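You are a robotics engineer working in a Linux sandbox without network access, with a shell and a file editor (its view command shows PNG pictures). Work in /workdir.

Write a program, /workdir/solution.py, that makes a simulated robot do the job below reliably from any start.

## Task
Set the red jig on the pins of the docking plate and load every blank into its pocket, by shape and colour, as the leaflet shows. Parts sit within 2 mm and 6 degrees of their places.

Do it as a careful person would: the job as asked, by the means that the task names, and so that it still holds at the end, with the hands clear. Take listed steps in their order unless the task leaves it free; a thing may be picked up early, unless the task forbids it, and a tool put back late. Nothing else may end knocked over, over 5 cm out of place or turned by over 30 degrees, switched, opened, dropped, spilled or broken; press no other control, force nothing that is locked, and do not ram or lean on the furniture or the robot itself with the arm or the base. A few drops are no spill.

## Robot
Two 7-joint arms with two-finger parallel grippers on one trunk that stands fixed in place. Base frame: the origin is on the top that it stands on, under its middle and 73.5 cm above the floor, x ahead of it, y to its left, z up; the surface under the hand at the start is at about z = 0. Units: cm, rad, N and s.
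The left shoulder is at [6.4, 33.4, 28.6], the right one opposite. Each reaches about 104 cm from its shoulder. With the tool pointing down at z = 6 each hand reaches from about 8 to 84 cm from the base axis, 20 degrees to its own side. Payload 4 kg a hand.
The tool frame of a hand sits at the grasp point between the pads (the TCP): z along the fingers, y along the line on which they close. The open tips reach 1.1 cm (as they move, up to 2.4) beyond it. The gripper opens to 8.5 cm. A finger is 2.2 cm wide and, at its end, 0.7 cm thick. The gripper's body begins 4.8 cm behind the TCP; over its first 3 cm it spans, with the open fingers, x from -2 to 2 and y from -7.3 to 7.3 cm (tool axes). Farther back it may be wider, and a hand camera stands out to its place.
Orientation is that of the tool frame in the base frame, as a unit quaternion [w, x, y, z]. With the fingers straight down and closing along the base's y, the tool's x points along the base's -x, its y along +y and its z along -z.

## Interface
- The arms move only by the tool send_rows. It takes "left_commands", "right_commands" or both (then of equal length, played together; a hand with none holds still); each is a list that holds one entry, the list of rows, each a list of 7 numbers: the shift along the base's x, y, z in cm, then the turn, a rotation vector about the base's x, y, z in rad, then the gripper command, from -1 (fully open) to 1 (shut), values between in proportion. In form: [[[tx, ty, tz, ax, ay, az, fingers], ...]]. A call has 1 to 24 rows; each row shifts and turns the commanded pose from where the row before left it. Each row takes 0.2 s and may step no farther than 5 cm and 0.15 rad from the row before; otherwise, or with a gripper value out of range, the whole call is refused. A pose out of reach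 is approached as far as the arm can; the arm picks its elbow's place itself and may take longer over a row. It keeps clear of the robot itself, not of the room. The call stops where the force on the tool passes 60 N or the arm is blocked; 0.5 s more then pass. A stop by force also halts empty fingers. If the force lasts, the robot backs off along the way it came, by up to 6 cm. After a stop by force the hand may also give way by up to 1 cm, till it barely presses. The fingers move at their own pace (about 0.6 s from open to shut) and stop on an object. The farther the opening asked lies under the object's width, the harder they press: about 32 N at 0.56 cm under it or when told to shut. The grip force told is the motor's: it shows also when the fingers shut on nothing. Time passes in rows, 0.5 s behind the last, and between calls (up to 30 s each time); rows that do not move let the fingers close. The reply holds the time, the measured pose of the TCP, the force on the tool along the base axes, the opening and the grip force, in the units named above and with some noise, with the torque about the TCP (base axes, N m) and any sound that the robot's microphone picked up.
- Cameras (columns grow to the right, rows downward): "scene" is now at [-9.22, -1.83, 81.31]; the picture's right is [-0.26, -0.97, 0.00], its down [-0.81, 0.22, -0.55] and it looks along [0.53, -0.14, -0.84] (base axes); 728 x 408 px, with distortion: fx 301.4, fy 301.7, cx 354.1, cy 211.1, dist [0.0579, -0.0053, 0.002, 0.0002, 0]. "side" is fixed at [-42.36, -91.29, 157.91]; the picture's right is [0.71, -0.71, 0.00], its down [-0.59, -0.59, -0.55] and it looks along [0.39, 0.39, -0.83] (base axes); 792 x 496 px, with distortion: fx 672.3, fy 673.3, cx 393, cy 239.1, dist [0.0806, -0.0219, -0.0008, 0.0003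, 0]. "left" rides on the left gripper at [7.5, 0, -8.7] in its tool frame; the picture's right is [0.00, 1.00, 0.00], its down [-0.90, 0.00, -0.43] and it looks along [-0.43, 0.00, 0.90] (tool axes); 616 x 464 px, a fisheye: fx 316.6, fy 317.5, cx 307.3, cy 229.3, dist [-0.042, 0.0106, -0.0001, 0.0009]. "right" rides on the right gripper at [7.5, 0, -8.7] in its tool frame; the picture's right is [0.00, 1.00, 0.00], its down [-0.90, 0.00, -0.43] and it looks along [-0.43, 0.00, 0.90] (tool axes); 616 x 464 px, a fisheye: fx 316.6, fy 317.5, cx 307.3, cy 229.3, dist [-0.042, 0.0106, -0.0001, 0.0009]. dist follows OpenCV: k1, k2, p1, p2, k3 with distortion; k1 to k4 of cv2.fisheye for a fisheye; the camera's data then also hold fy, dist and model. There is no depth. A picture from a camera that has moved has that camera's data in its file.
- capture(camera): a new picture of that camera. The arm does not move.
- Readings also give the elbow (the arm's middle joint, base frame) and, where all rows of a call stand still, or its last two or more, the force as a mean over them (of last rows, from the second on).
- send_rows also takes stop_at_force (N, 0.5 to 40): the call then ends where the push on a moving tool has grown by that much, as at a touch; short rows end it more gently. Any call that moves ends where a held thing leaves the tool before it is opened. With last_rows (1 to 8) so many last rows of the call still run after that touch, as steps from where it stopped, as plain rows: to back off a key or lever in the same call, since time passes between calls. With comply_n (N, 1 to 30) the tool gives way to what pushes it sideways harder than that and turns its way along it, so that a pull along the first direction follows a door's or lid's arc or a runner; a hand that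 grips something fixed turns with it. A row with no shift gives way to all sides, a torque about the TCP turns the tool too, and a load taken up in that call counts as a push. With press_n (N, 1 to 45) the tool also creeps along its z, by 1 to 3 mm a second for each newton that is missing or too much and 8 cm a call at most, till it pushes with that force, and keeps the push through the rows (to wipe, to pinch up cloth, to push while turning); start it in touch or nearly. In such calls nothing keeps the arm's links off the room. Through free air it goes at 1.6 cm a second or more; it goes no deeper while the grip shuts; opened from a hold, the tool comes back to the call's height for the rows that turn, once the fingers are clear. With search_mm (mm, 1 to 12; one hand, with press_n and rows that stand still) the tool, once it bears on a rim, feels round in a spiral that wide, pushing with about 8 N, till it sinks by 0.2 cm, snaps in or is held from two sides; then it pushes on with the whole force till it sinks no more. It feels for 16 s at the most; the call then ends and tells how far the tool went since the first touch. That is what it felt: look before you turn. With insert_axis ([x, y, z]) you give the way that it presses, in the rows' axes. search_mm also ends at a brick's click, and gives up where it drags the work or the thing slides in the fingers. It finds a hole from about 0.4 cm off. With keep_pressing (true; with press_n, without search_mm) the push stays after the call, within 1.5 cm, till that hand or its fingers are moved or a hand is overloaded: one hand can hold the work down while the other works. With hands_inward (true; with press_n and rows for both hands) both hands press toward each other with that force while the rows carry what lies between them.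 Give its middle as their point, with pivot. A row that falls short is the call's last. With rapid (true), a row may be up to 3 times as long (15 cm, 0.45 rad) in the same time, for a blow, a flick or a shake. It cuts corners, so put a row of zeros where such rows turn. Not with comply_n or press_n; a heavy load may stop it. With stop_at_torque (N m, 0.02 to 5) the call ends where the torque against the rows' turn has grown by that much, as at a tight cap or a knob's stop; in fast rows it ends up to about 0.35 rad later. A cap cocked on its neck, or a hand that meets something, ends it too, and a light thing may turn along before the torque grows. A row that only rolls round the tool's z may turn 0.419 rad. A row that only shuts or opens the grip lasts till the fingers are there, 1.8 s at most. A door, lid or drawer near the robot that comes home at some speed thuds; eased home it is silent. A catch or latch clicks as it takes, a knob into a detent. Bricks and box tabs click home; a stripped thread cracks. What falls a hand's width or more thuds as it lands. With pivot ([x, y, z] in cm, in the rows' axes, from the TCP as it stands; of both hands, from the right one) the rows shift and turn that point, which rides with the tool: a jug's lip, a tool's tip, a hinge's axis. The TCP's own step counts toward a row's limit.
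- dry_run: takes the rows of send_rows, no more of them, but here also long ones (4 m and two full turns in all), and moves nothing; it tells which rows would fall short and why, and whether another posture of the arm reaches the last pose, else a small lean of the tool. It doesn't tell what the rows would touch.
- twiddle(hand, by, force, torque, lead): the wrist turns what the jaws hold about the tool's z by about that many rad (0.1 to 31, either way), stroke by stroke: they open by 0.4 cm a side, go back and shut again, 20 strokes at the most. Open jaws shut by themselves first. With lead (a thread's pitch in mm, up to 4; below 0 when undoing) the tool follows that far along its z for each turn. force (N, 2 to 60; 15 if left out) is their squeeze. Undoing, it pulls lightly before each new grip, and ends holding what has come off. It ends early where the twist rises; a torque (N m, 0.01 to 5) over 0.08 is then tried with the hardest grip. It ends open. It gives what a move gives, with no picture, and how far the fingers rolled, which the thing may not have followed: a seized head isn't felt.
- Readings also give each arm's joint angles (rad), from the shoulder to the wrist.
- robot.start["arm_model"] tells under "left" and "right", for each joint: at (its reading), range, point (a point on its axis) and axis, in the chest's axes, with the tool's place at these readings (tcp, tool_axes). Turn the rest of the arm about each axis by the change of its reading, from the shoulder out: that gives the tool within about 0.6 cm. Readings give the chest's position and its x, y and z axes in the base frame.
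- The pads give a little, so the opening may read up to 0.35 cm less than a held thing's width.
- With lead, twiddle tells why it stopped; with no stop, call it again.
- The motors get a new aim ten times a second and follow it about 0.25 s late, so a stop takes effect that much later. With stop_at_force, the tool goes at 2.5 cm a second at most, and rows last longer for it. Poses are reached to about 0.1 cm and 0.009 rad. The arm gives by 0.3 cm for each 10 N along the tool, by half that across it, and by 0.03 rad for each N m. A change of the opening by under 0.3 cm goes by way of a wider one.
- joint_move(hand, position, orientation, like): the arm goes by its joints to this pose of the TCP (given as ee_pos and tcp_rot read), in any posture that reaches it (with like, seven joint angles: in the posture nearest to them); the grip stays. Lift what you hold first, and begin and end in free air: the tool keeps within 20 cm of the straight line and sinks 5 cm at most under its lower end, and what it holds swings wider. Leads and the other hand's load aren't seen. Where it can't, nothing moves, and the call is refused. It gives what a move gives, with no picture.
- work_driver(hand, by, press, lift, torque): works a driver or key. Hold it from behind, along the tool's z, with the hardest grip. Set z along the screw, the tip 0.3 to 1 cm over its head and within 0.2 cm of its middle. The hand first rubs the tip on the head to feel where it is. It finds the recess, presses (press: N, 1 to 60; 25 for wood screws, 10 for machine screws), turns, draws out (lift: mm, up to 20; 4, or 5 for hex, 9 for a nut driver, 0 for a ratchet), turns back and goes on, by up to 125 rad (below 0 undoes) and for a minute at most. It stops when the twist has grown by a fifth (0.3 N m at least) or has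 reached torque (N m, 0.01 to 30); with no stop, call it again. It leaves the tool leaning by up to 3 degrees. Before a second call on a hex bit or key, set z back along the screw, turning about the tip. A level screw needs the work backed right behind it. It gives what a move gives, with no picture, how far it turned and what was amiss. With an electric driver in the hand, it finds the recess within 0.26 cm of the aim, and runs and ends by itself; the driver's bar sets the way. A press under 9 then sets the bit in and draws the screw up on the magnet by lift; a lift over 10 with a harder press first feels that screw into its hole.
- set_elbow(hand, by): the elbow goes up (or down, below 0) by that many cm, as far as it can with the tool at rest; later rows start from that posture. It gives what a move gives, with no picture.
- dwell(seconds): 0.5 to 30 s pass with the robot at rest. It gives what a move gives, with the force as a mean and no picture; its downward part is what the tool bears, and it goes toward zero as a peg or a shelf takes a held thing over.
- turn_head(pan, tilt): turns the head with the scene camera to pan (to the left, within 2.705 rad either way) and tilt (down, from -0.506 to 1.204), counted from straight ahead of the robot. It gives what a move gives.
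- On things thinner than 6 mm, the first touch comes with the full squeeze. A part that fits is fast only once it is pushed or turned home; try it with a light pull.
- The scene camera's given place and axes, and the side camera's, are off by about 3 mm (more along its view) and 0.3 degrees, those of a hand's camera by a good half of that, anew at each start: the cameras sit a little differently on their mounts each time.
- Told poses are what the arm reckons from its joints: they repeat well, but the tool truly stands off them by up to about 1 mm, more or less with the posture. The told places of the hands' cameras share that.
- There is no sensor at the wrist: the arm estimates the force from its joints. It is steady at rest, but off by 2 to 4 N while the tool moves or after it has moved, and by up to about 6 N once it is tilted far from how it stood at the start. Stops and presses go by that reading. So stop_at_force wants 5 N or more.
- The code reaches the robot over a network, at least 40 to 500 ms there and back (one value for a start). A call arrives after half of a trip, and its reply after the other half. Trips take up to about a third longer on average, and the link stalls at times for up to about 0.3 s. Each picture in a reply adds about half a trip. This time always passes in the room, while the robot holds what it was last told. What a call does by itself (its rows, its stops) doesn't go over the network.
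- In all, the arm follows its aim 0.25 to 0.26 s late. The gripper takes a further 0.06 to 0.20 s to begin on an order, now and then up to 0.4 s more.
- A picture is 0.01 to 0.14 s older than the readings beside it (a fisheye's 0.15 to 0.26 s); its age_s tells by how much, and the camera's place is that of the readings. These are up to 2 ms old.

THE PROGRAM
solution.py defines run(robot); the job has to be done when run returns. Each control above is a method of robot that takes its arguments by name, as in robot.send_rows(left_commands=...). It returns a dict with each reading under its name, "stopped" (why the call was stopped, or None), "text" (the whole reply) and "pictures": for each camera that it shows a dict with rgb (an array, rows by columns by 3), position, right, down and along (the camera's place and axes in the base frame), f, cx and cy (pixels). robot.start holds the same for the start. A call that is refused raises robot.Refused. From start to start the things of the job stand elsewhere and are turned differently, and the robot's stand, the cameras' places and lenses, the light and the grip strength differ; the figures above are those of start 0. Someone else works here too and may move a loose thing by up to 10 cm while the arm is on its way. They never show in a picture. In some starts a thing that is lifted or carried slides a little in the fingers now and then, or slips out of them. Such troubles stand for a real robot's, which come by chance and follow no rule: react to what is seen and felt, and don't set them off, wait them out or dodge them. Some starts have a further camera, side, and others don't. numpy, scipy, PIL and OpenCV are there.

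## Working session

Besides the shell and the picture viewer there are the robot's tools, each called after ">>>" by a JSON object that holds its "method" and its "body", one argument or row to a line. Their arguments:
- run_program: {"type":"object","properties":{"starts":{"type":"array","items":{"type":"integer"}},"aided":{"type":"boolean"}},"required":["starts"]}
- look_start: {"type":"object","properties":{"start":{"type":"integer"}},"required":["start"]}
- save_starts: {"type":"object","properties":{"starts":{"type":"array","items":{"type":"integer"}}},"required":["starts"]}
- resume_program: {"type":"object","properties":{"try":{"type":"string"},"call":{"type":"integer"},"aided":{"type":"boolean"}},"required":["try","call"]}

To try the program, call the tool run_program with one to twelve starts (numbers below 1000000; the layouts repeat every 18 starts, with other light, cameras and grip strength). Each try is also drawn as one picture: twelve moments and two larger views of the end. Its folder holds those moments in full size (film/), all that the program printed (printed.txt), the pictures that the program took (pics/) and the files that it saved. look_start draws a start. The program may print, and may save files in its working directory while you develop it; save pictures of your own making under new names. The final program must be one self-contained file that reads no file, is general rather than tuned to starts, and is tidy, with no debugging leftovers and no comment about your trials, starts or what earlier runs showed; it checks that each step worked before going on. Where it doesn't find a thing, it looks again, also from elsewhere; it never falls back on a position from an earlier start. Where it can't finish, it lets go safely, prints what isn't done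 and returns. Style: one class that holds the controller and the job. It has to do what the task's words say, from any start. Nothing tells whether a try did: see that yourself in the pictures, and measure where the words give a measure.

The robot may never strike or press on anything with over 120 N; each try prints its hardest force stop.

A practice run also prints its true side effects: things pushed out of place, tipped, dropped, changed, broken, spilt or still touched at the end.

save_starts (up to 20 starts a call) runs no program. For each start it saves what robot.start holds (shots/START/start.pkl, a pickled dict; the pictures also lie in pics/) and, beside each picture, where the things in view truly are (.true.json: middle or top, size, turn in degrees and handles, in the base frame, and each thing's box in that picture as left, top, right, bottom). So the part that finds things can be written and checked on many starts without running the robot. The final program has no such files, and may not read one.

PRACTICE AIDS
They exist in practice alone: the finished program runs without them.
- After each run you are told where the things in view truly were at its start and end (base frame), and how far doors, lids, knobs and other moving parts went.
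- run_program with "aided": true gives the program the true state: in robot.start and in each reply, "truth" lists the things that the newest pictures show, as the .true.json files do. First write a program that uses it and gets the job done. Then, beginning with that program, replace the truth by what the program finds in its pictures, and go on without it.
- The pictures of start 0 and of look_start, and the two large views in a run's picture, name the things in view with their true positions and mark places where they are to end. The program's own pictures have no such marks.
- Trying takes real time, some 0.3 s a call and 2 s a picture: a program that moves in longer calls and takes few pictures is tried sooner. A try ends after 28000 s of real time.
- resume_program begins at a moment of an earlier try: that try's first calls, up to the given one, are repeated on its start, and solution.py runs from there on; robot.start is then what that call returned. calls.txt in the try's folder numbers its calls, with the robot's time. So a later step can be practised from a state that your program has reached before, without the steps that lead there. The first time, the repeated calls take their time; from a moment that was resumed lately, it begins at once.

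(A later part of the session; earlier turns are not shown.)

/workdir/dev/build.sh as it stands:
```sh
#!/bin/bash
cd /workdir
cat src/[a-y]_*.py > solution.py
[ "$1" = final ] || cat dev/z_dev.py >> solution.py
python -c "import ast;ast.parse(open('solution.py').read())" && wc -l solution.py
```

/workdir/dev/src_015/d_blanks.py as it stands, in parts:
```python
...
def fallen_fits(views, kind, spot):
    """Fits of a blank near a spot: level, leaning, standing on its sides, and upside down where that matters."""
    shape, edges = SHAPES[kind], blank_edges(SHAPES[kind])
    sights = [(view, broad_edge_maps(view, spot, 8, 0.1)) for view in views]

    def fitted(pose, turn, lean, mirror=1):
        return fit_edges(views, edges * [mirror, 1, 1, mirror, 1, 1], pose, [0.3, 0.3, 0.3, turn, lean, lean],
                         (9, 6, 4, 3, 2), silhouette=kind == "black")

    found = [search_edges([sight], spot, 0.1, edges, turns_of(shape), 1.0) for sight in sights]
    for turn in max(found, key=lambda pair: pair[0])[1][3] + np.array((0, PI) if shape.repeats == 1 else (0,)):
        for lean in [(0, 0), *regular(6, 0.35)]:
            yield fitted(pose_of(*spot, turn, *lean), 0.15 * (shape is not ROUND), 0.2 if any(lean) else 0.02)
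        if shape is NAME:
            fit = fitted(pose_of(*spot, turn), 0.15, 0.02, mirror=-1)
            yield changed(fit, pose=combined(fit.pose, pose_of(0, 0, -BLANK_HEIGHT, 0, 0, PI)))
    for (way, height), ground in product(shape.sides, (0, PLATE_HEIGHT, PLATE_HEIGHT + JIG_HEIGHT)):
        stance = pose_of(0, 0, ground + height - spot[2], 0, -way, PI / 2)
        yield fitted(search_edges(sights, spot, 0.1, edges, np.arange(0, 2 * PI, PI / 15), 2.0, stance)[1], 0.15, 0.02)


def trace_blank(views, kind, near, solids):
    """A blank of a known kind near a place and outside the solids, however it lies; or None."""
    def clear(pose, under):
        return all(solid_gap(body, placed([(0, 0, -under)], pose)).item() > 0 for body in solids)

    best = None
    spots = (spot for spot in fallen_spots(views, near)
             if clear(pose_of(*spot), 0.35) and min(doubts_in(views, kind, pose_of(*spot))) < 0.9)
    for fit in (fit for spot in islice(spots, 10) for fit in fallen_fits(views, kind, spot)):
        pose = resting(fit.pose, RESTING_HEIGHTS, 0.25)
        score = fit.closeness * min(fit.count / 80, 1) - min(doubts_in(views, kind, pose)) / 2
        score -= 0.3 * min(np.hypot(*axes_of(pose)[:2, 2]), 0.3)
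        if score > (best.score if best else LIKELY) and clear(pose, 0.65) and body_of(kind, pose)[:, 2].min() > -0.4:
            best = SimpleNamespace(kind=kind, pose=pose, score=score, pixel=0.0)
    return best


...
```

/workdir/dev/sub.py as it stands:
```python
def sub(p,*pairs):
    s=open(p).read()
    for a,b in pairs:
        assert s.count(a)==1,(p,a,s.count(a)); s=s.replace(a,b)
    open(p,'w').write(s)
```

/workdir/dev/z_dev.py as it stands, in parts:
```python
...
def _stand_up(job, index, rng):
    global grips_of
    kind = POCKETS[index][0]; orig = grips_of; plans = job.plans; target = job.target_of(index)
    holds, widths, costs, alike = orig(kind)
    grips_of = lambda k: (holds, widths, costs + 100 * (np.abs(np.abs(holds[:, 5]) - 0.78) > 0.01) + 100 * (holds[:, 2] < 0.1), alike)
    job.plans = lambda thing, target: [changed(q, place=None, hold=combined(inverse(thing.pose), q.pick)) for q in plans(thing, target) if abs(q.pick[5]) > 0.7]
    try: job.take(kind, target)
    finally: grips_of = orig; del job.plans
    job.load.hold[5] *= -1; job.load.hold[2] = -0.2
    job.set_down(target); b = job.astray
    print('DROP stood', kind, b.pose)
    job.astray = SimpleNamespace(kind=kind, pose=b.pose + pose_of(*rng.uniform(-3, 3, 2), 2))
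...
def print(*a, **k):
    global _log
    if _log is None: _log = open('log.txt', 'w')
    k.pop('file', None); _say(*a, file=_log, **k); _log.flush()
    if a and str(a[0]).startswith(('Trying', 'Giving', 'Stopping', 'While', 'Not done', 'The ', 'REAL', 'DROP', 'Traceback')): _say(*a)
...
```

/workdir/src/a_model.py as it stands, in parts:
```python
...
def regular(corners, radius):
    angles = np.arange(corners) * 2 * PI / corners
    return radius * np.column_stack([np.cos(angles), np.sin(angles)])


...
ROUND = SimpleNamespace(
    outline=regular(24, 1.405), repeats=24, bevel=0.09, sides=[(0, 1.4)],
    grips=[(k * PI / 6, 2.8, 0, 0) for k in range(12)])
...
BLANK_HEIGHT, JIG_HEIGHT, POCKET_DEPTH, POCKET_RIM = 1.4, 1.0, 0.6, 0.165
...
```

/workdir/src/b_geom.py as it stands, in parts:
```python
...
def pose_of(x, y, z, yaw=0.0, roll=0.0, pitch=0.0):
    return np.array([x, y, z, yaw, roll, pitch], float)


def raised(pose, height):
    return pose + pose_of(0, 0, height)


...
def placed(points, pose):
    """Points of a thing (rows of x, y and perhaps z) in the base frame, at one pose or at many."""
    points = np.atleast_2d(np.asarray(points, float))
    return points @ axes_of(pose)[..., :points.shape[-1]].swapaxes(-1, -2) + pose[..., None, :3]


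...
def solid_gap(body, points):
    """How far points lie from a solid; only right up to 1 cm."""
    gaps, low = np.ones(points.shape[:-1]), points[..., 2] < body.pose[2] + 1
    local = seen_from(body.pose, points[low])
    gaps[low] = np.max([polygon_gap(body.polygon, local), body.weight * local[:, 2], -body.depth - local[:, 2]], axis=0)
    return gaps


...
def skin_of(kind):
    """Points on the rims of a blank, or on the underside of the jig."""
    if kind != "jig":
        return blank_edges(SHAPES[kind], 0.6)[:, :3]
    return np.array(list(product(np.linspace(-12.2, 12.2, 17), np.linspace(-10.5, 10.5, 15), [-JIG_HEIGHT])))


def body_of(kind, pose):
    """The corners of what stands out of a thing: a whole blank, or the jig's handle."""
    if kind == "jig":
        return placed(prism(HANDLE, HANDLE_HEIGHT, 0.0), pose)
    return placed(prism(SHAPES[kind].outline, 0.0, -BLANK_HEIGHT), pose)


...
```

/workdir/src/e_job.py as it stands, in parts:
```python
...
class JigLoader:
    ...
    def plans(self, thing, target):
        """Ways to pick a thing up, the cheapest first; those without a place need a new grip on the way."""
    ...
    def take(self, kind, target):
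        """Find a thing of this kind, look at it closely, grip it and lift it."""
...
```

```bash
cd /workdir && cat > dev/ev.py <<'E'
import sys,re
f=f'/workdir/runs/{sys.argv[1]}/log.txt'; L=open(f).read().split('\n'); pat=sys.argv[2]; a,b=int(sys.argv[3]),int(sys.argv[4]); which=[int(x) for x in sys.argv[5:]]
hits=[i for i,l in enumerate(L) if re.search(pat,l)]
for k,i in enumerate(hits):
    if which and k not in which: continue
    print('-----',k)
    for l in L[max(i-a,0):i+b+1]:
        l=re.sub(r' q \[[^]]*\]','',l); l=l.replace('array','').replace('np.float64','').replace('bring2/','').replace('/move/send','').replace('the force on the tool changed by as much as was asked','FORCE'); l=re.sub(r'; the commanded.*','',l); l=re.sub(' +',' ',l)
        print(l[:230])
E
python dev/ev.py 016_start2008 "grip on the white" 16 6 0 1; python dev/ev.py 016_start2008 "skew failed" 10 0
```

```text
----- 0
 [70] capture right bring/find_astray/look_round/look_at/capture
 [72] t138/155 travel/follow r 6 [44.569 23.529 11.836 -1.93 -0.003 0.175] w 8.51 F [-1.7, -1.9, 2.0] 
 [73] capture right bring/find_astray/look_round/look_at/capture
SEAT 0 white False 0.98 127 [-0.02 0.08 -0.21 -0.02 0.01 0.11] TRUE-est [ 0.67 10.04 -1.2 ] yaw 0.3 tilt 0
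MAP white(52,-30)0.76 beech(43,-10)0.90 yellow(14,-17)0.88 beech(38,-19)0.87 gold(34,-10)0.87 blue(45,-31)0.86 white(39,-33)0.85 gold(27,-21)0.82 white(26,-15)0.81 black(32,-31)0.81 black(22,-31)0.76 white(45,25)0.70
MAP white(52,-30)0.76 beech(43,-10)0.90 yellow(14,-17)0.88 beech(38,-19)0.87 gold(34,-10)0.87 blue(45,-31)0.86 white(39,-33)0.85 gold(27,-21)0.82 white(26,-15)0.81 black(32,-31)0.81 black(22,-31)0.76 white(45,25)0.70
MAP white(52,-30)0.76 beech(43,-10)0.90 yellow(14,-17)0.88 beech(38,-19)0.87 gold(34,-10)0.87 blue(45,-31)0.86 white(39,-33)0.85 gold(27,-21)0.82 white(26,-15)0.81 black(32,-31)0.81 black(22,-31)0.76 white(45,25)0.70
ASTRAY [('white', ([45.31, 25.14, 2.85, 4.7 , -0. , 0.01]), (0.7), 'TRUE-est [-0.21 -0.35 -1.45] yaw 0.7 tilt 0')] [36.19 6.11 1.8 4.71 0. 0. ]
PLAN ('white', 'right', 1.7, 2.6, ([45.32, 25.4 , 2.34, -1.58, -0. , 0.18]), ([44.43, 15.01, 2.08, -1.58, 0. , 0.17]), 'TRUE-est [-0.21 -0.35 -1.45] yaw 0.7 tilt 0')
 [75] t152/177 take/follow r 7 [45.305 24.644 6.648 -1.578 0.001 0.18 ] w 3.76 F [0.6, 0.2, 0.1] 
 [76] capture right bring/take/observe/capture
PLAN ('white', 'right', -0.9, 2.6, ([45.2 , 25.48, 2.15, -1.58, -0. , 0.18]), ([44.43, 15.01, 2.08, -1.58, 0. , 0.17]), 'TRUE-est [-0.1 -0.43 -1.27] yaw 0.5 tilt 0')
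 [78] t156/181 take/grip r 11 [45.105 25.494 2.218 -1.578 0.001 0.18 ] w 3.76 F [0.0, -3.6, 2.9] 
 [79] t157/182 take/grip/set_fingers/send r 2 [45.115 25.484 2.188 -1.578 0.001 0.18 ] w 0.0 F [0.5, -2.9, 3.3] 
 [80] t158/183 take/grip/set_fingers/send r 2 [45.115 25.484 2.188 -1.578 0.001 0.18 ] w 3.8 F [0.7, -3.2, 3.0] 
 [81] t160/185 take/grip r 3 [45.195 24.594 6.468 -1.578 0.001 0.18 ] w 3.8 F [-0.6, -1.0, 0.1] 
Trying again: the grip on the white piece missed.
 [82] t161/186 find_astray/rise r 4 [45.115 24.654 9.038 -1.578 0.001 0.18 ] w 3.8 F [-0.7, -1.2, 1.3] 
 [83] t163/187 bring/find_astray/set_fingers/send r 2 [45.105 24.654 9.008 -1.578 0.001 0.18 ] w 8.51 F [-1.2, -1.0, 1.7] 
 [85] t165/189 travel/follow r 7 [44.655 23.675 11.863 -1.926 -0.006 0.167] w 8.51 F [-0.5, -0.8, 1.2] 
 [86] capture right bring/find_astray/look_round/look_at/capture
 [88] t167/192 travel/follow r 6 [44.284 23.834 11.874 -2.159 0.006 0.169] w 8.51 F [0.4, -1.6, 0.5] 
 [89] capture right bring/find_astray/look_round/look_at/capture
----- 1
 [89] capture right bring/find_astray/look_round/look_at/capture
 [91] t169/195 travel/follow r 6 [43.918 24.077 11.885 -2.386 -0.005 0.172] w 8.51 F [-0.2, -2.4, 3.0] 
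 [92] capture right bring/find_astray/look_round/look_at/capture
SEAT 0 white False 0.99 126 [-0.02 0.08 -0.24 -0.02 0.01 0.11] TRUE-est [ 0.67 10.04 -1.2 ] yaw 0.3 tilt 0
MAP white(52,-30)0.76 beech(43,-10)0.90 yellow(14,-17)0.88 beech(38,-19)0.87 gold(34,-10)0.87 blue(45,-31)0.86 white(39,-33)0.85 gold(27,-21)0.82 white(26,-15)0.81 black(32,-31)0.81 black(22,-31)0.76 white(45,25)0.74
MAP white(52,-30)0.76 beech(43,-10)0.90 yellow(14,-17)0.88 beech(38,-19)0.87 gold(34,-10)0.87 blue(45,-31)0.86 white(39,-33)0.85 gold(27,-21)0.82 white(26,-15)0.81 black(32,-31)0.81 black(22,-31)0.76 white(45,25)0.74
MAP white(52,-30)0.76 beech(43,-10)0.90 yellow(14,-17)0.88 beech(38,-19)0.87 gold(34,-10)0.87 blue(45,-31)0.86 white(39,-33)0.85 gold(27,-21)0.82 white(26,-15)0.81 black(32,-31)0.81 black(22,-31)0.76 white(45,25)0.74
ASTRAY [('white', ([45.31, 25.14, 2.6 , 4.7 , 0. , 0. ]), (0.74), 'TRUE-est [-0.21 -0.34 -1.2 ] yaw 0.6 tilt 0')] [36.19 6.11 1.8 4.71 0. 0. ]
PLAN ('white', 'right', 2.0, 2.6, ([45.32, 25.39, 2.08, -1.58, 0. , 0.17]), ([44.43, 15.01, 2.08, -1.58, 0. , 0.17]), 'TRUE-est [-0.21 -0.34 -1.2 ] yaw 0.6 tilt 0')
 [94] t182/215 take/follow r 10 [45.305 24.617 6.475 -1.581 0.005 0.173] w 3.84 F [0.1, -1.2, 3.0] 
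 [95] capture right bring/take/observe/capture
PLAN ('white', 'right', -0.8, 2.6, ([45.19, 25.42, 1.92, -1.58, 0. , 0.17]), ([44.43, 15.01, 2.08, -1.58, 0. , 0.17]), 'TRUE-est [-0.08 -0.37 -1.04] yaw 0.4 tilt 0')
 [97] t186/219 take/grip r 11 [45.167 25.421 1.954 -1.575 -0.006 0.17 ] w 3.84 F [0.2, -1.5, 0.6] 
 [98] t187/220 take/grip/set_fingers/send r 2 [45.167 25.411 1.964 -1.575 -0.006 0.17 ] w 0.0 F [-0.3, -1.0, 0.5] 
 [99] t189/221 take/grip/set_fingers/send r 2 [45.167 25.411 1.964 -1.575 -0.006 0.17 ] w 3.8 F [-0.1, -0.8, 1.0] 
 [100] t190/222 take/grip r 3 [45.175 24.624 6.215 -1.581 0.001 0.171] w 3.8 F [-0.8, -0.7, 2.9] 
Trying again: the grip on the white piece missed.
 [101] t192/224 find_astray/rise r 4 [45.195 24.634 8.965 -1.581 0.001 0.171] w 3.8 F [0.9, -1.8, 0.0] 
 [102] t193/225 bring/find_astray/set_fingers/send r 2 [45.185 24.634 8.965 -1.581 0.001 0.171] w 8.51 F [1.0, -2.5, 0.2] 
 [104] t195/227 travel/follow r 7 [44.596 23.647 11.855 -1.929 0.002 0.172] w 8.51 F [-1.7, -2.4, 1.4] 
 [105] capture right bring/find_astray/look_round/look_at/capture
 [107] t198/230 travel/follow r 6 [44.242 23.785 11.904 -2.15 0.001 0.17 ] w 8.51 F [-0.2, -0.5, -0.6] 
 [108] capture right bring/find_astray/look_round/look_at/capture
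----- 0
SEAT 11 black True 0.85 41 [ 0.07 -0.03 0. 0. 0. 0. ] TRUE-est [-0.04 -0.13 -0. ] yaw -0.7 tilt 0
PLAN ('beech', 'right', 2.2, 2.6, ([ 38.16, -18.44, 0.7 , -2.45, 0. , 0. ]), ([28.03, 14.43, 1.9 , 1.57, 0. , 0. ]), 'TRUE-est [-0.17 -0.04 0. ] yaw 0.5 tilt 0')
 [453] t825/972 take/follow r 10 [ 38.107 -18.435 5.16 -2.456 -0.002 -0.006] w 3.8 F [1.8, 1.4, 0.5] 
 [454] capture right _skew/take/observe/capture
MAP beech(38,-19)0.88 beech(43,-10)0.82 white(45,25)0.84 beech(16,-36)0.81
PLAN ('beech', 'right', -0.5, 2.6, ([ 38.06, -18.46, 0.7 , -2.45, 0. , 0. ]), ([28.03, 14.43, 1.9 , 1.57, 0. , 0. ]), 'TRUE-est [-0.07 -0.02 0. ] yaw 0.6 tilt 0')
 [456] t828/978 take/grip r 11 [ 38.012 -18.404 0.67 -2.456 0.002 -0.001] w 3.8 F [-0.9, -1.5, 1.6] 
 [457] t830/980 take/grip/set_fingers/send r 2 [ 38.024 -18.388 0.67 -2.456 0.001 0.002] w 2.58 F [-1.2, -1.8, 1.3] 
 [458] t833/983 grip/follow r 23 [27.411 -4.941 3.42 2.909 -0.004 -0. ] w 0.0 F [-0.4, -1.4, 0.4] stopped in row 11 (right hand): the held thing left the tool
 [459] t834/984 move/send/set_fingers/send r 2 [27.451 -5.011 3.42 2.909 -0.004 -0. ] w 3.8 F [-0.3, -1.4, 0.9] 
DROP skew failed beech the beech piece slipped out of the fingers
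----- 1
PLAN ('beech', 'left', 58.8, 2.6, ([ 15.92, -36.16, 1.32, -2.35, 0. , -0.35]), ([27.97, 3.19, 2.52, -1.58, 0. , -0.35]), 'TRUE-est [ 0.09 -0.23 -0. ] yaw -0.1 tilt 0')
 [523] t980/1193 take/follow l 24 [ 18.341 -31.469 6.623 -2.372 0.002 -0.337] w 3.76 F [-1.5, -0.1, 1.5] 
 [524] t982/1195 take/follow l 3 [ 16.982 -35.11 5.561 -2.353 -0. -0.346] w 3.76 F [2.1, -0.7, 0.0] 
 [525] capture left _skew/take/observe/capture
MAP beech(16,-36)0.82 white(45,25)0.84
PLAN ('beech', 'left', 54.3, 2.6, ([ 16.16, -36.3 , 1.32, -2.35, 0. , -0.35]), ([27.97, 3.19, 2.52, -1.58, 0. , -0.35]), 'TRUE-est [-0.15 -0.09 0. ] yaw -0.4 tilt 0')
 [527] t986/1201 take/grip l 11 [ 16.157 -36.337 1.416 -2.352 -0.004 -0.353] w 3.76 F [0.5, -0.3, 2.6] 
 [528] t987/1203 take/grip/set_fingers/send l 2 [ 16.197 -36.307 1.416 -2.352 -0.004 -0.353] w 2.58 F [-0.6, -1.2, 4.2] 
 [529] t992/1209 grip/follow l 18 [27.906 3.148 4.78 -1.57 0.007 -0.345] w 0.0 F [0.2, -0.7, 1.2] stopped in row 18 (left hand): the held thing left the tool
 [530] t993/1210 move/send/set_fingers/send l 2 [27.899 3.148 4.78 -1.571 0.004 -0.345] w 3.8 F [-0.2, -0.8, 1.0] 
DROP skew failed beech the beech piece slipped out of the fingers
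```

```bash
cd /workdir && cat dev/t19.py; export OMP_NUM_THREADS=1 OPENBLAS_NUM_THREADS=1; python dev/t19.py 013_start10 013_start11 013_start13 > dev/a.out 2>&1 & python dev/t19.py 013_start15 012_start8 014_start13 > dev/b.out 2>&1; wait; wc -l dev/a.out dev/b.out
```

```text
# trace on cases where the thing is within reach of the views
from t12 import *
for run,n,kind,near,views,known,t,c in cases(sys.argv[1:]):
    if np.abs(np.array(t['centre'][:2])-near[:2]).max()>14: continue
    t0=time.time(); b=trace_blank(views,kind,near,known)
    print(run,n,kind,'|',b and ('%.2f'%b.score,err(kind,b.pose,t)),t['tilt'],'%.0fs'%(time.time()-t0),flush=True)
  41 dev/a.out
  20 dev/b.out
  61 total
```

```bash
cd /workdir && python - <<'E'
import sys; sys.path.insert(0,'dev')
from sub import sub
sub('src/d_blanks.py',
('''    """A blank of a known kind near a place and outside the solids, however it lies; or None."""
''','''    """A blank of a known kind near a place that rests on the solids, however it lies; or None."""
'''),
("""    best = None
    spots =""","""    def borne(pose):
        lowered = placed(skin_of(kind), raised(pose, -0.45))
        return lowered[:, 2].min() > -0.85 and any(solid_gap(body, lowered).min() < 0.1 for body in solids)

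    best = None
    spots ="""),
(" and clear(pose, 0.65) and body_of(kind, pose)[:, 2].min() > -0.4:"," and clear(pose, 0.65) and borne(pose):"))
sub('dev/z_dev.py',
("""    try: job.take(kind, target)
    finally: grips_of = orig
    print('DROP skew'""","""    plans = job.plans; job.plans = lambda thing, target: [q for q in plans(thing, target) if q.place is None]
    try: job.take(kind, target)
    finally: grips_of = orig; del job.plans
    print('DROP skew'"""))
E
export OMP_NUM_THREADS=1 OPENBLAS_NUM_THREADS=1; python dev/t19.py 013_start10 013_start11 013_start13 > dev/m1.log 2>&1 & python dev/t19.py 013_start15 012_start8 014_start13 > dev/m2.log 2>&1; wait; diff <(cat dev/a.out dev/b.out | sed -E 's/ [0-9]+s$//') <(cat dev/m1.log dev/m2.log | sed -E 's/ [0-9]+s$//'); cat dev/m1.log dev/m2.log | grep -c None
```

```text
54c54
< 014_start13 122 white | ('0.72', '[-0.92 17.63 -1.67] yaw 120 tilt 92/90') 90
---
> 014_start13 122 white | ('0.65', '[ 0.07 -0.05  0.29] yaw -16 tilt 90/90') 90
0
```

```bash
cd /workdir && export OMP_NUM_THREADS=1 OPENBLAS_NUM_THREADS=1; timeout 500 python dev/t19.py 016_start2008 2>&1 | cut -c1-200; cat dev/m1.log dev/m2.log | grep None
```

```text
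016_start2008 67 white | ('0.59', '[-2.21  7.55 -0.23] yaw -90 tilt 90/0') 0 11s
016_start2008 86 white | None 0 11s
016_start2008 105 white | ('0.57', '[-2.22  7.51 -0.25] yaw -90 tilt 90/0') 0 11s
016_start2008 124 white | ('0.68', '[-2.22  8.13 -0.36] yaw -89 tilt 90/0') 0 12s
016_start2008 143 white | None 0 12s
016_start2008 162 white | None 0 11s
016_start2008 181 white | ('0.58', '[-2.24  7.42 -0.2 ] yaw -90 tilt 90/0') 0 10s
016_start2008 200 white | ('0.56', '[-2.23  8.29 -1.75] yaw -90 tilt 90/0') 0 11s
016_start2008 219 white | None 0 11s
016_start2008 278 white | ('0.89', '[-0.09 -0.05  0.  ] yaw -0 tilt 0/0') 0 11s
016_start2008 339 yellow | ('0.87', '[-0.08 -0.12  0.  ] yaw 0 tilt 0/0') 0 4s
016_start2008 414 gold | ('0.86', '[-0.12 -0.05  0.  ] yaw 1 tilt 0/0') 0 2s
016_start2008 464 beech | ('0.92', '[-0.04 -0.1   0.  ] yaw 1 tilt 0/0') 0 9s
016_start2008 500 beech | ('0.94', '[-0.14 -0.15 -0.  ] yaw 0 tilt 0/0') 0 9s
016_start2008 535 beech | ('0.84', '[-0.07 -0.05  0.  ] yaw -0 tilt 0/0') 0 9s
```

```bash
cd /workdir && python - <<'E'
import sys; sys.path.insert(0,'dev')
from sub import sub
sub('src/d_blanks.py',
("""        for lean in [(0, 0), *regular(6, 0.35)]:
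            yield fitted(pose_of(*spot, turn, *lean), 0.15 * (shape is not ROUND), 0.2 if any(lean) else 0.02)
""","""        for height in {spot[2], BLANK_HEIGHT}:
            yield fitted(pose_of(*spot[:2], height, turn), 0.15 * (shape is not ROUND), 0.02)
        for lean in regular(6, 0.35):
            yield fitted(pose_of(*spot, turn, *lean), 0.15 * (shape is not ROUND), 0.2)
"""))
E
cp dev/m1.log dev/a.out; cp dev/m2.log dev/b.out
export OMP_NUM_THREADS=1 OPENBLAS_NUM_THREADS=1; python dev/t19.py 013_start10 013_start11 013_start13 > dev/m1.log 2>&1 & python dev/t19.py 013_start15 012_start8 014_start13 016_start2008 > dev/m2.log 2>&1; wait; diff <(cat dev/a.out dev/b.out | sed -E 's/ [0-9]+s$//') <(cat dev/m1.log dev/m2.log | sed -E 's/ [0-9]+s$//')
```

```text
61a62,76
> 016_start2008 67 white | ('0.92', '[-0.12 -0.16  0.  ] yaw 0 tilt 0/0') 0
> 016_start2008 86 white | ('0.94', '[-0.12 -0.15  0.  ] yaw 0 tilt 0/0') 0
> 016_start2008 105 white | ('0.94', '[-0.11 -0.15  0.  ] yaw 0 tilt 0/0') 0
> 016_start2008 124 white | ('0.88', '[-0.13 -0.17 -0.28] yaw 0 tilt 0/0') 0
> 016_start2008 143 white | ('0.93', '[-0.12 -0.12  0.  ] yaw 0 tilt 0/0') 0
> 016_start2008 162 white | ('0.94', '[-0.13 -0.15  0.  ] yaw 0 tilt 0/0') 0
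> 016_start2008 181 white | ('0.95', '[-0.14 -0.16  0.  ] yaw 0 tilt 0/0') 0
> 016_start2008 200 white | ('0.95', '[-0.11 -0.15  0.  ] yaw 1 tilt 0/0') 0
> 016_start2008 219 white | ('0.85', '[-0.11 -0.12  0.  ] yaw 1 tilt 0/0') 0
> 016_start2008 278 white | ('0.89', '[-0.09 -0.05  0.  ] yaw -0 tilt 0/0') 0
> 016_start2008 339 yellow | ('0.87', '[-0.08 -0.12  0.  ] yaw 0 tilt 0/0') 0
> 016_start2008 414 gold | ('0.86', '[-0.12 -0.05  0.  ] yaw 1 tilt 0/0') 0
> 016_start2008 464 beech | ('0.92', '[-0.04 -0.1   0.  ] yaw 1 tilt 0/0') 0
> 016_start2008 500 beech | ('0.94', '[-0.14 -0.15 -0.  ] yaw 0 tilt 0/0') 0
> 016_start2008 535 beech | ('0.84', '[-0.07 -0.05  0.  ] yaw -0 tilt 0/0') 0
```

```bash
cd /workdir && dev/build.sh
```

```text
1640 solution.py
```

>>> {"method": "run_program", "body": {
  "starts": [4,11,16],
  "aided": true
}}

```text
start 4: the program ran to its end; ended at 821 s after 441 calls; force stops 0; side effects: none; picture: runs/017_start4/film.png
truly, at the start (base frame, cm): red jig middle [29.7, 41.4, 1.7], turned 73.0 degrees; white name blank middle [46.8, -33.0, 0.7], turned 96.0 degrees; white name blank middle [13.2, 6.1, 0.7], turned -55.0 degrees; white name blank middle [36.0, -5.4, 0.7], turned -46.0 degrees; white name blank middle [27.6, -17.7, 0.7], turned -45.0 degrees; blue hexagon blank middle [50.8, -10.3, 0.7], turned 73.0 degrees; yellow hexagon blank middle [36.9, -29.9, 0.7], turned 169.0 degrees; yellow hexagon blank middle [23.2, -4.9, 0.7], turned -177.0 degrees; blue hexagon blank middle [49.2, -22.3, 0.7], turned 13.0 degrees; gold round blank middle [30.4, -12.4, 0.7], turned -88.0 degrees; black round blank middle [13.9, -8.9, 0.7], turned 115.0 degrees; gold round blank middle [14.9, -2.2, 0.7],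 turned 124.0 degrees; black round blank middle [36.3, -23.4, 0.7], turned 165.0 degrees; beech shield blank middle [40.2, -16.9, 0.7], turned -146.0 degrees; beech shield blank middle [18.5, -30.4, 0.7], turned 18.0 degrees; beech shield blank middle [50.1, -1.2, 0.7], turned 55.0 degrees
truly, at the end (base frame, cm): red jig middle [36.0, 11.0, 2.5], turned -90.0 degrees; white name blank middle [44.3, 13.9, 1.9], turned -90.0 degrees; white name blank middle [44.2, 19.7, 1.9], turned -90.0 degrees; white name blank middle [44.2, 2.3, 1.9], turned 90.0 degrees; white name blank middle [44.3, 8.1, 1.9], turned 90.0 degrees; blue hexagon blank middle [39.6, 2.3, 1.9], turned -30.0 degrees; yellow hexagon blank middle [39.7, 13.9, 1.9], turned -150.0 degrees; yellow hexagon blank middle [39.6, 8.1, 1.9], turned 89.0 degrees; blue hexagon blank middle [39.7, 19.7, 1.9], turned 90.0 degrees; gold round blank middle [32.5, 19.7, 1.9], turned -59.0 degrees; black round blank middle [32.5, 2.3, 1.9], turned 85.0 degrees; gold round blank middle [32.4, 8.1, 1.9], turned 124.0 degrees; black round blank middle [32.4, 13.9, 1.9], turned -134.0 degrees; beech shield blank middle [27.8, 19.8, 1.9], turned 90.0 degrees; beech shield blank middle [27.9, 8.0, 1.9], turned -90.0 degrees; beech shield blank middle [27.9, 13.9, 1.9], turned -90.0 degrees
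DROP skew blue 3.2 -0.52 3.2 [ 0.    0.71 -0.56  1.57  0.   -0.52]
DROP skew gold 2.8 -0.78 2.8 [-0.11  0.07 -0.28  2.62  0.   -0.78]
DROP skew black 2.8 -0.52 2.8 [-0.   -0.11 -0.53 -1.57  0.   -0.52]
DROP skew black 2.8 -0.78 2.8 [-0.17  0.   -0.32  3.14  0.   -0.78]
DROP skew beech 4.4 -0.78 3.7 [ 0.36  0.62 -0.43  1.05  0.   -0.78]
DROP skew beech 4.4 -0.52 3.8 [ 0.34 -0.59 -0.65 -1.05  0.   -0.52]
DROP skew beech 3.6 -0.78 3.6 [ 0.    0.74 -0.36  1.57  0.   -0.78]
The jig is docked and loaded.
REAL 819 s, calls 441, cpu 107, mem 200 MB

start 11: the program ran to its end; ended at 1114 s after 534 calls; force stops 0; side effects: none; picture: runs/017_start11/film.png
truly, at the start (base frame, cm): red jig middle [32.1, 46.6, 1.7], turned 94.0 degrees; white name blank middle [26.1, -27.9, 0.7], turned 46.0 degrees; white name blank middle [29.3, -8.3, 0.7], turned -145.0 degrees; white name blank middle [53.0, -15.7, 0.7], turned 157.0 degrees; white name blank middle [42.5, -20.5, 0.7], turned -107.0 degrees; blue hexagon blank middle [41.3, -6.6, 0.7], turned -93.0 degrees; yellow hexagon blank middle [27.5, -38.6, 0.7], turned 116.0 degrees; yellow hexagon blank middle [23.7, -13.8, 0.7], turned -98.0 degrees; blue hexagon blank middle [34.7, -28.1, 0.7], turned -19.0 degrees; gold round blank middle [29.7, -17.5, 0.7], turned 159.0 degrees; black round blank middle [6.3, -16.8, 0.7], turned 84.0 degrees; gold round blank middle [14.6, 3.6, 0.7], turned 118.0 degrees; black round blank middle [15.4, -23.2, 0.7], turned 97.0 degrees; beech shield blank middle [43.2, -14.7, 0.7], turned -78.0 degrees; beech shield blank middle [19.3, -40.3, 0.7], turned -147.0 degrees; beech shield blank middle [35.4, -9.0, 0.7], turned -24.0 degrees
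truly, at the end (base frame, cm): red jig middle [31.0, 11.0, 2.5], turned -90.0 degrees; white name blank middle [39.3, 2.3, 1.9], turned 90.0 degrees; white name blank middle [39.3, 19.7, 1.9], turned -90.0 degrees; white name blank middle [39.2, 8.1, 1.9], turned 90.0 degrees; white name blank middle [39.3, 13.9, 1.9], turned -90.0 degrees; blue hexagon blank middle [34.6, 2.3, 1.9], turned -30.0 degrees; yellow hexagon blank middle [34.6, 8.1, 1.9], turned -150.0 degrees; yellow hexagon blank middle [34.7, 13.9, 1.9], turned -30.0 degrees; blue hexagon blank middle [34.6, 19.8, 1.9], turned 30.0 degrees; gold round blank middle [27.5, 8.1, 1.9], turned -171.0 degrees; black round blank middle [27.4, 13.9, 1.9], turned 26.0 degrees; gold round blank middle [27.5, 19.7, 1.9], turned 117.0 degrees; black round blank middle [27.5, 2.3, 1.9], turned 158.0 degrees; beech shield blank middle [22.8, 13.8, 1.9], turned -90.0 degrees; beech shield blank middle [22.9, 8.1, 1.9], turned -90.0 degrees; beech shield blank middle [22.9, 19.8, 1.9], turned 90.0 degrees
DROP skew white 4.2 0.0 2.6 [-0.02  0.01 -1.18  2.62  0.    0.  ]
DROP skew white 4.6 -0.78 4.1 [-0.38  0.67 -0.53  2.09  0.   -0.78]
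DROP skew blue 3.2 -0.52 3.2 [-0.   -0.7  -0.56 -1.57  0.   -0.52]
DROP skew yellow 3.2 -0.78 3.2 [-0.71 -0.41 -0.26 -2.62  0.   -0.78]
DROP skew gold 2.8 -0.52 2.8 [-0.08 -0.05 -0.51 -2.62  0.   -0.53]
DROP skew black 2.8 -0.52 2.8 [ 0.13 -0.08 -0.53 -0.52  0.   -0.52]
DROP skew gold 2.8 -0.52 2.8 [-0.07  0.04 -0.53  2.62  0.   -0.52]
DROP skew black 2.8 -0.52 2.8 [-0.08 -0.13 -0.5  -2.09  0.   -0.53]
DROP skew beech 4.4 -0.52 3.8 [ 0.29 -0.5  -0.7  -1.05  0.   -0.52]
DROP skew beech 4.1 -0.52 2.6 [ 0.54 -0.31 -0.6  -0.52  0.   -0.52]
DROP skew beech 3.6 -0.78 3.6 [ 0.    0.75 -0.39  1.57  0.   -0.78]
The jig is docked and loaded.
REAL 1201 s, calls 534, cpu 167, mem 184 MB

start 16: the program ran to its end; ended at 829 s after 472 calls; force stops 0; side effects: none; picture: runs/017_start16/film.png
truly, at the start (base frame, cm): red jig middle [30.0, 47.7, 1.7], turned 177.0 degrees; white name blank middle [42.6, -38.8, 0.7], turned 6.0 degrees; white name blank middle [7.5, -3.2, 0.7], turned -97.0 degrees; white name blank middle [52.3, -23.1, 0.7], turned -58.0 degrees; white name blank middle [41.1, -28.8, 0.7], turned -137.0 degrees; blue hexagon blank middle [50.5, -2.9, 0.7], turned 50.0 degrees; yellow hexagon blank middle [29.5, -30.1, 0.7], turned 83.0 degrees; yellow hexagon blank middle [22.0, -13.8, 0.7], turned -143.0 degrees; blue hexagon blank middle [62.4, -25.2, 0.7], turned -93.0 degrees; gold round blank middle [33.6, -22.9, 0.7], turned -156.0 degrees; black round blank middle [15.2, -15.6, 0.7], turned -87.0 degrees; gold round blank middle [29.1, -13.8, 0.7], turned -83.0 degrees; black round blank middle [44.8, -17.8, 0.7], turned -101.0 degrees; beech shield blank middle [43.7, -22.9, 0.7], turned 22.0 degrees; beech shield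 blank middle [20.8, -23.2, 0.7], turned -177.0 degrees; beech shield blank middle [34.7, -9.9, 0.7], turned 45.0 degrees
truly, at the end (base frame, cm): red jig middle [36.0, 6.0, 2.5], turned -90.0 degrees; white name blank middle [44.2, 3.1, 1.9], turned 90.0 degrees; white name blank middle [44.2, -2.7, 1.9], turned 90.0 degrees; white name blank middle [44.2, 8.9, 1.9], turned -90.0 degrees; white name blank middle [44.2, 14.7, 1.9], turned -90.0 degrees; blue hexagon blank middle [39.6, -2.7, 1.9], turned 90.0 degrees; yellow hexagon blank middle [39.6, 3.0, 1.9], turned -149.0 degrees; yellow hexagon blank middle [39.6, 8.9, 1.9], turned -150.0 degrees; blue hexagon blank middle [39.6, 14.6, 1.9], turned -90.0 degrees; gold round blank middle [32.4, 3.0, 1.9], turned -126.0 degrees; black round blank middle [32.4, -2.8, 1.9], turned -147.0 degrees; gold round blank middle [32.4, 14.7, 1.9], turned -53.0 degrees; black round blank middle [32.4, 8.9, 1.9], turned -3.0 degrees; beech shield blank middle [27.8, 2.9, 1.9], turned -90.0 degrees; beech shield blank middle [27.8, 8.7, 1.9], turned -89.0 degrees; beech shield blank middle [27.8, 14.7, 1.9], turned 89.0 degrees
Trying again: the grip on the jig piece missed.
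DROP skew white 4.2 0.0 2.7 [-0.06 -0.03 -1.18 -2.62  0.   -0.  ]
DROP skew yellow 3.2 -0.52 3.2 [-0.   -0.62 -0.57 -1.57  0.   -0.52]
Trying again: the right hand can't get a view of [ 24. -14.   2.].
DROP skew gold 2.8 -0.78 2.8 [-0.16  0.09 -0.18  2.62  0.   -0.78]
DROP skew black 2.8 -0.78 2.8 [-0.   -0.18 -0.31 -1.57  0.   -0.78]
DROP skew beech 3.6 -0.78 3.6 [ 0.    0.77 -0.37  1.57  0.   -0.78]
DROP skew beech 4.4 -0.78 3.8 [-0.38 -0.65 -0.49 -2.09  0.   -0.78]
DROP skew beech 4.1 -0.78 2.8 [-0.56  0.33 -0.27  2.62  0.   -0.78]
The jig is docked and loaded.
REAL 915 s, calls 471, cpu 119, mem 184 MB
```

```bash
cd /workdir; grep -n "can't get a view" runs/017_start16/log.txt; n=$(grep -n "can't get a view" runs/017_start16/log.txt | head -1 | cut -d: -f1); sed -n "$((n-32)),$((n+10))p" runs/017_start16/log.txt | sed -E 's/ F \[[^]]*\]//; s/array//g; s/ +/ /g' | cut -c1-230; python dev/ev.py 017_start16 "grip on the jig" 6 8
```

```text
232:Trying again: the right hand can't get a view of [ 24. -14.   2.].
 [178] dry right hand would fall short: row 2, 3, 4 (row 2: joint 5, 7 at its end (1 is at the shoulder); short by 5.8 cm and 0.995 rad; another posture of the a
 [179] dry right hand would fall short: row 2, 3, 4 (row 2: joint 5, 7 at its end (1 is at the shoulder); short by 0.9 cm and 0.855 rad; another posture of the a
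 [180] dry right hand would fall short: row 2, 3, 4 (row 2: joint 5, 7 at its end (1 is at the shoulder); short by 5.2 cm and 0.803 rad; another posture of the a
 [181] dry right hand would fall short: row 2, 3, 4 (row 2: joint 5, 7 at its end (1 is at the shoulder); short by 0.3 cm and 1.03 rad; another posture of the ar
 [182] dry right hand would fall short: row 2, 3, 4 (row 2: joint 5, 7 at its end (1 is at the shoulder); short by 6.1 cm and 0.995 rad; another posture of the a
 [183] dry right hand would fall short: row 2, 3, 4 (row 2: joint 5, 7 at its end (1 is at the shoulder); short by 0.2 cm and 0.646 rad; another posture of the a
 [184] dry right hand would fall short: row 2, 3, 4 (row 2: joint 5, 7 at its end (1 is at the shoulder); short by 5.1 cm and 0.576 rad; another posture of the a
 [185] dry right hand would fall short: row 2, 3, 4 (row 2: joint 5, 7 at its end (1 is at the shoulder); short by 0.1 cm and 1.239 rad; another posture of the a
 [186] dry right hand would fall short: row 2, 3, 4 (row 2: joint 5, 7 at its end (1 is at the shoulder); short by 6.3 cm and 1.204 rad; another posture of the a
 [187] dry right hand would fall short: row 2, 3 (row 2: joint 5, 7 at its end (1 is at the shoulder); short by 0.2 cm and 1.169 rad; another posture of the arm 
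 [188] dry right hand would fall short: row 2, 3, 4 (row 2: joint 5, 7 at its end (1 is at the shoulder); short by 3.9 cm and 0.349 rad; another posture of the a
 [189] dry right hand would fall short: row 2, 3, 4 (row 2: joint 5, 7 at its end (1 is at the shoulder); short by 1.7 cm and 0.873 rad; another posture of the a
 [190] dry right hand would fall short: row 2, 3, 4 (row 2: joint 5, 7 at its end (1 is at the shoulder); short by 5.0 cm and 0.838 rad; another posture of the a
 [192] t319/306 travel/follow/move/send r 17 [ 45.963 -48.074 27.97 -1.913 0.002 -0.001] w 8.48 q [-0.6 0.3 -0.3 1.5 -3.1 -1.3 -1.6] 
 [193] dry right hand would fall short: row 2, 3, 4 (row 2: joint 5, 7 at its end (1 is at the shoulder); short by 5.4 cm and 0.209 rad; another posture of the a
 [194] dry right hand would fall short: row 2, 3, 4 (row 2: joint 5, 7 at its end (1 is at the shoulder); short by 1.1 cm and 0.07 rad; another posture of the ar
 [195] dry right hand would fall short: row 2, 3, 4 (row 2: joint 5, 7 at its end (1 is at the shoulder); short by 6.1 cm and 0.297 rad; another posture of the a
 [196] dry right hand would fall short: row 2, 3, 4 (row 2: joint 5, 7 at its end (1 is at the shoulder); short by 3.4 cm and 0.209 rad; another posture of the a
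 [197] dry right hand would fall short: row 2, 3, 4 (row 2: joint 5, 7 at its end (1 is at the shoulder); short by 1.3 cm and 0.07 rad; another posture of the ar
 [198] dry right hand would fall short: row 2, 3, 4 (row 2: joint 5, 7 at its end (1 is at the shoulder); short by 3.9 cm and 0.175 rad; another posture of the a
 [199] dry right hand would fall short: row 2, 3, 4 (row 2: joint 5, 7 at its end (1 is at the shoulder); short by 5.7 cm and 0.297 rad; another posture of the a
 [200] dry right hand would fall short: row 2, 3, 4 (row 2: joint 5, 7 at its end (1 is at the shoulder); short by 3.1 cm and 0.209 rad; another posture of the a
 [201] dry right hand would fall short: row 3, 4 (row 3: joint 5, 7 at its end (1 is at the shoulder); short by 24.2 cm and 0.75 rad; another posture of the arm 
 [202] dry right hand would fall short: row 2, 3, 4 (row 2: joint 5, 7 at its end (1 is at the shoulder); short by 2.8 cm and 0.087 rad; another posture of the a
 [203] dry right hand would fall short: row 2, 3, 4 (row 2: joint 5, 7 at its end (1 is at the shoulder); short by 7.5 cm and 0.454 rad; another posture of the a
 [204] dry right hand would fall short: row 2, 3, 4 (row 2: joint 5, 7 at its end (1 is at the shoulder); short by 4.7 cm and 0.367 rad; another posture of the a
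 [205] dry right hand would fall short: row 3, 4 (row 3: joint 5, 7 at its end (1 is at the shoulder); short by 13.8 cm and 0.663 rad; another posture of the arm
 [206] dry right hand would fall short: row 3, 4 (row 3: joint 5, 7 at its end (1 is at the shoulder); short by 19.7 cm and 0.471 rad; another posture of the arm
 [207] dry right hand would fall short: row 2, 3, 4 (row 2: joint 5, 7 at its end (1 is at the shoulder); short by 1.2 cm and 0.07 rad; another posture of the ar
 [208] dry right hand would fall short: row 2, 3, 4 (row 2: joint 5, 7 at its end (1 is at the shoulder); short by 7.9 cm and 0.262 rad; another posture of the a
 [209] t333/319 look_round/look_at/park/unwind joint_move r 0 [ 45.93 -48.083 27.96 2.784 0.003 -0.004] w 8.48 q [-0.4 0.3 -0. 1.5 0. 1.3 0. ] 
ASTRAY [] [36.22 6.17 1.8 4.71 0. 0. ]
Trying again: the right hand can't get a view of [ 24. -14. 2.].
 [210] t334/320 find_astray/rise/move/send r 3 [ 45.93 -48.073 27.95 2.784 0.003 -0.004] w 8.48 q [-0.4 0.3 -0. 1.5 0. 1.3 0. ] 
 [211] t335/320 bring/find_astray/set_fingers/send r 2 [ 45.93 -48.073 27.95 2.784 0.003 -0.004] w 8.48 q [-0.4 0.3 -0. 1.5 0. 1.3 0. ] 
 [213] t339/322 travel/follow/move/send r 17 [ 23.964 -14.032 11.95 2.179 -0.001 0.002] w 8.48 q [ 0.9 0.2 0.1 2.3 -0. 0.7 -1.7] 
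 [214] capture right bring/find_astray/look_round/look_at/capture
 [216] t343/326 travel/follow/move/send r 17 [ 23.959 -14.046 11.95 -2.307 0.002 0.004] w 8.48 q [ 0.6 0.2 -0.2 2.3 0.1 0.7 -0. ] 
 [217] capture right bring/find_astray/look_round/look_at/capture
 [219] t347/330 travel/follow/move/send r 17 [ 23.969 -14.095 11.96 -0.505 -0.002 -0.001] w 8.48 q [ 0.3 0.2 -0.5 2.3 0.2 0.7 1.6] 
 [220] capture right bring/find_astray/look_round/look_at/capture
MAP beech(35,-10)0.88 beech(21,-23)0.84 yellow(24,-14)0.83 gold(34,-23)0.79 gold(29,-14)0.79 blue(51,-3)0.76 black(15,-15)0.71 black(45,-18)0.69 yellow(30,-30)0.76 beech(44,-23)0.84
MAP beech(35,-10)0.88 beech(44,-23)0.84 beech(21,-23)0.84 yellow(24,-14)0.83 gold(34,-23)0.79 gold(29,-14)0.79 yellow(30,-30)0.76 black(15,-15)0.71 black(45,-18)0.69 blue(51,-3)0.76
----- 0
 [21] capture left bring/take/observe/capture
PLAN ('jig', 'left', -0.5, 1.8, ([30.14, 47.75, 1.46, -0.05, 0. , -0. ]), ([36.03, 5.95, 2.28, 1.57, 0. , 0. ]), 'TRUE-est [-0.14 -0.05 0.02] yaw -0.3 tilt 0')
 [23] t50/39 take/grip l 24 [30.126 47.739 1.43 -0.048 0.008 0.002] w 4.16 F [0.6, -1.4, 1.4] 
 [24] t52/41 take/grip/set_fingers/send l 2 [30.116 47.739 1.43 -0.048 0.008 0.002] w 0.0 F [1.0, -1.1, 0.9] 
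 [25] t53/42 take/grip/set_fingers/send l 2 [30.116 47.739 1.43 -0.048 0.008 0.002] w 4.24 F [0.9, -1.2, 0.8] 
 [26] t55/43 take/grip l 8 [30.174 47.74 12.48 -0.046 -0.004 -0.006] w 4.24 F [1.1, -1.2, -0.8] 
Trying again: the grip on the jig piece missed.
PLAN ('jig', 'left', -0.5, 1.8, ([30.14, 47.75, 1.46, -0.05, 0. , -0. ]), ([36.03, 5.95, 2.28, 1.57, 0. , 0. ]), 'TRUE-est [-0.14 -0.05 0.02] yaw -0.3 tilt 0')
 [28] t57/45 take/follow l 5 [30.171 47.764 12.48 -0.046 0.006 0.004] w 4.24 F [1.1, -1.3, 0.2] 
 [29] capture left bring/take/observe/capture
PLAN ('jig', 'left', 1.0, 1.8, ([35.87, 54.23, 1.51, -0.1 , 0. , -0. ]), ([36.03, 5.95, 2.28, 1.57, 0. , 0. ]), 'TRUE-est [-0.17 -0.03 -0.03] yaw 0.6 tilt 0')
 [31] t60/49 take/follow l 7 [35.859 54.175 12.46 -0.104 -0.002 -0.004] w 4.24 F [0.4, -0.8, 1.4] 
 [32] capture left bring/take/observe/capture
 [33] t62/52 bring/take/choose/raise_elbow set_elbow l 0 [35.889 54.17 12.49 -0.104 0. -0.004] w 4.24 F [0.4, -0.3, 0.5] 
PLAN ('jig', 'left', -1.5, 1.8, ([35.87, 54.25, 1.46, -0.1 , 0. , -0. ]), ([36.03, 5.95, 2.28, 1.57, 0. , 0. ]), 'TRUE-est [-0.17 -0.05 0.01] yaw 0.6 tilt 0')
```

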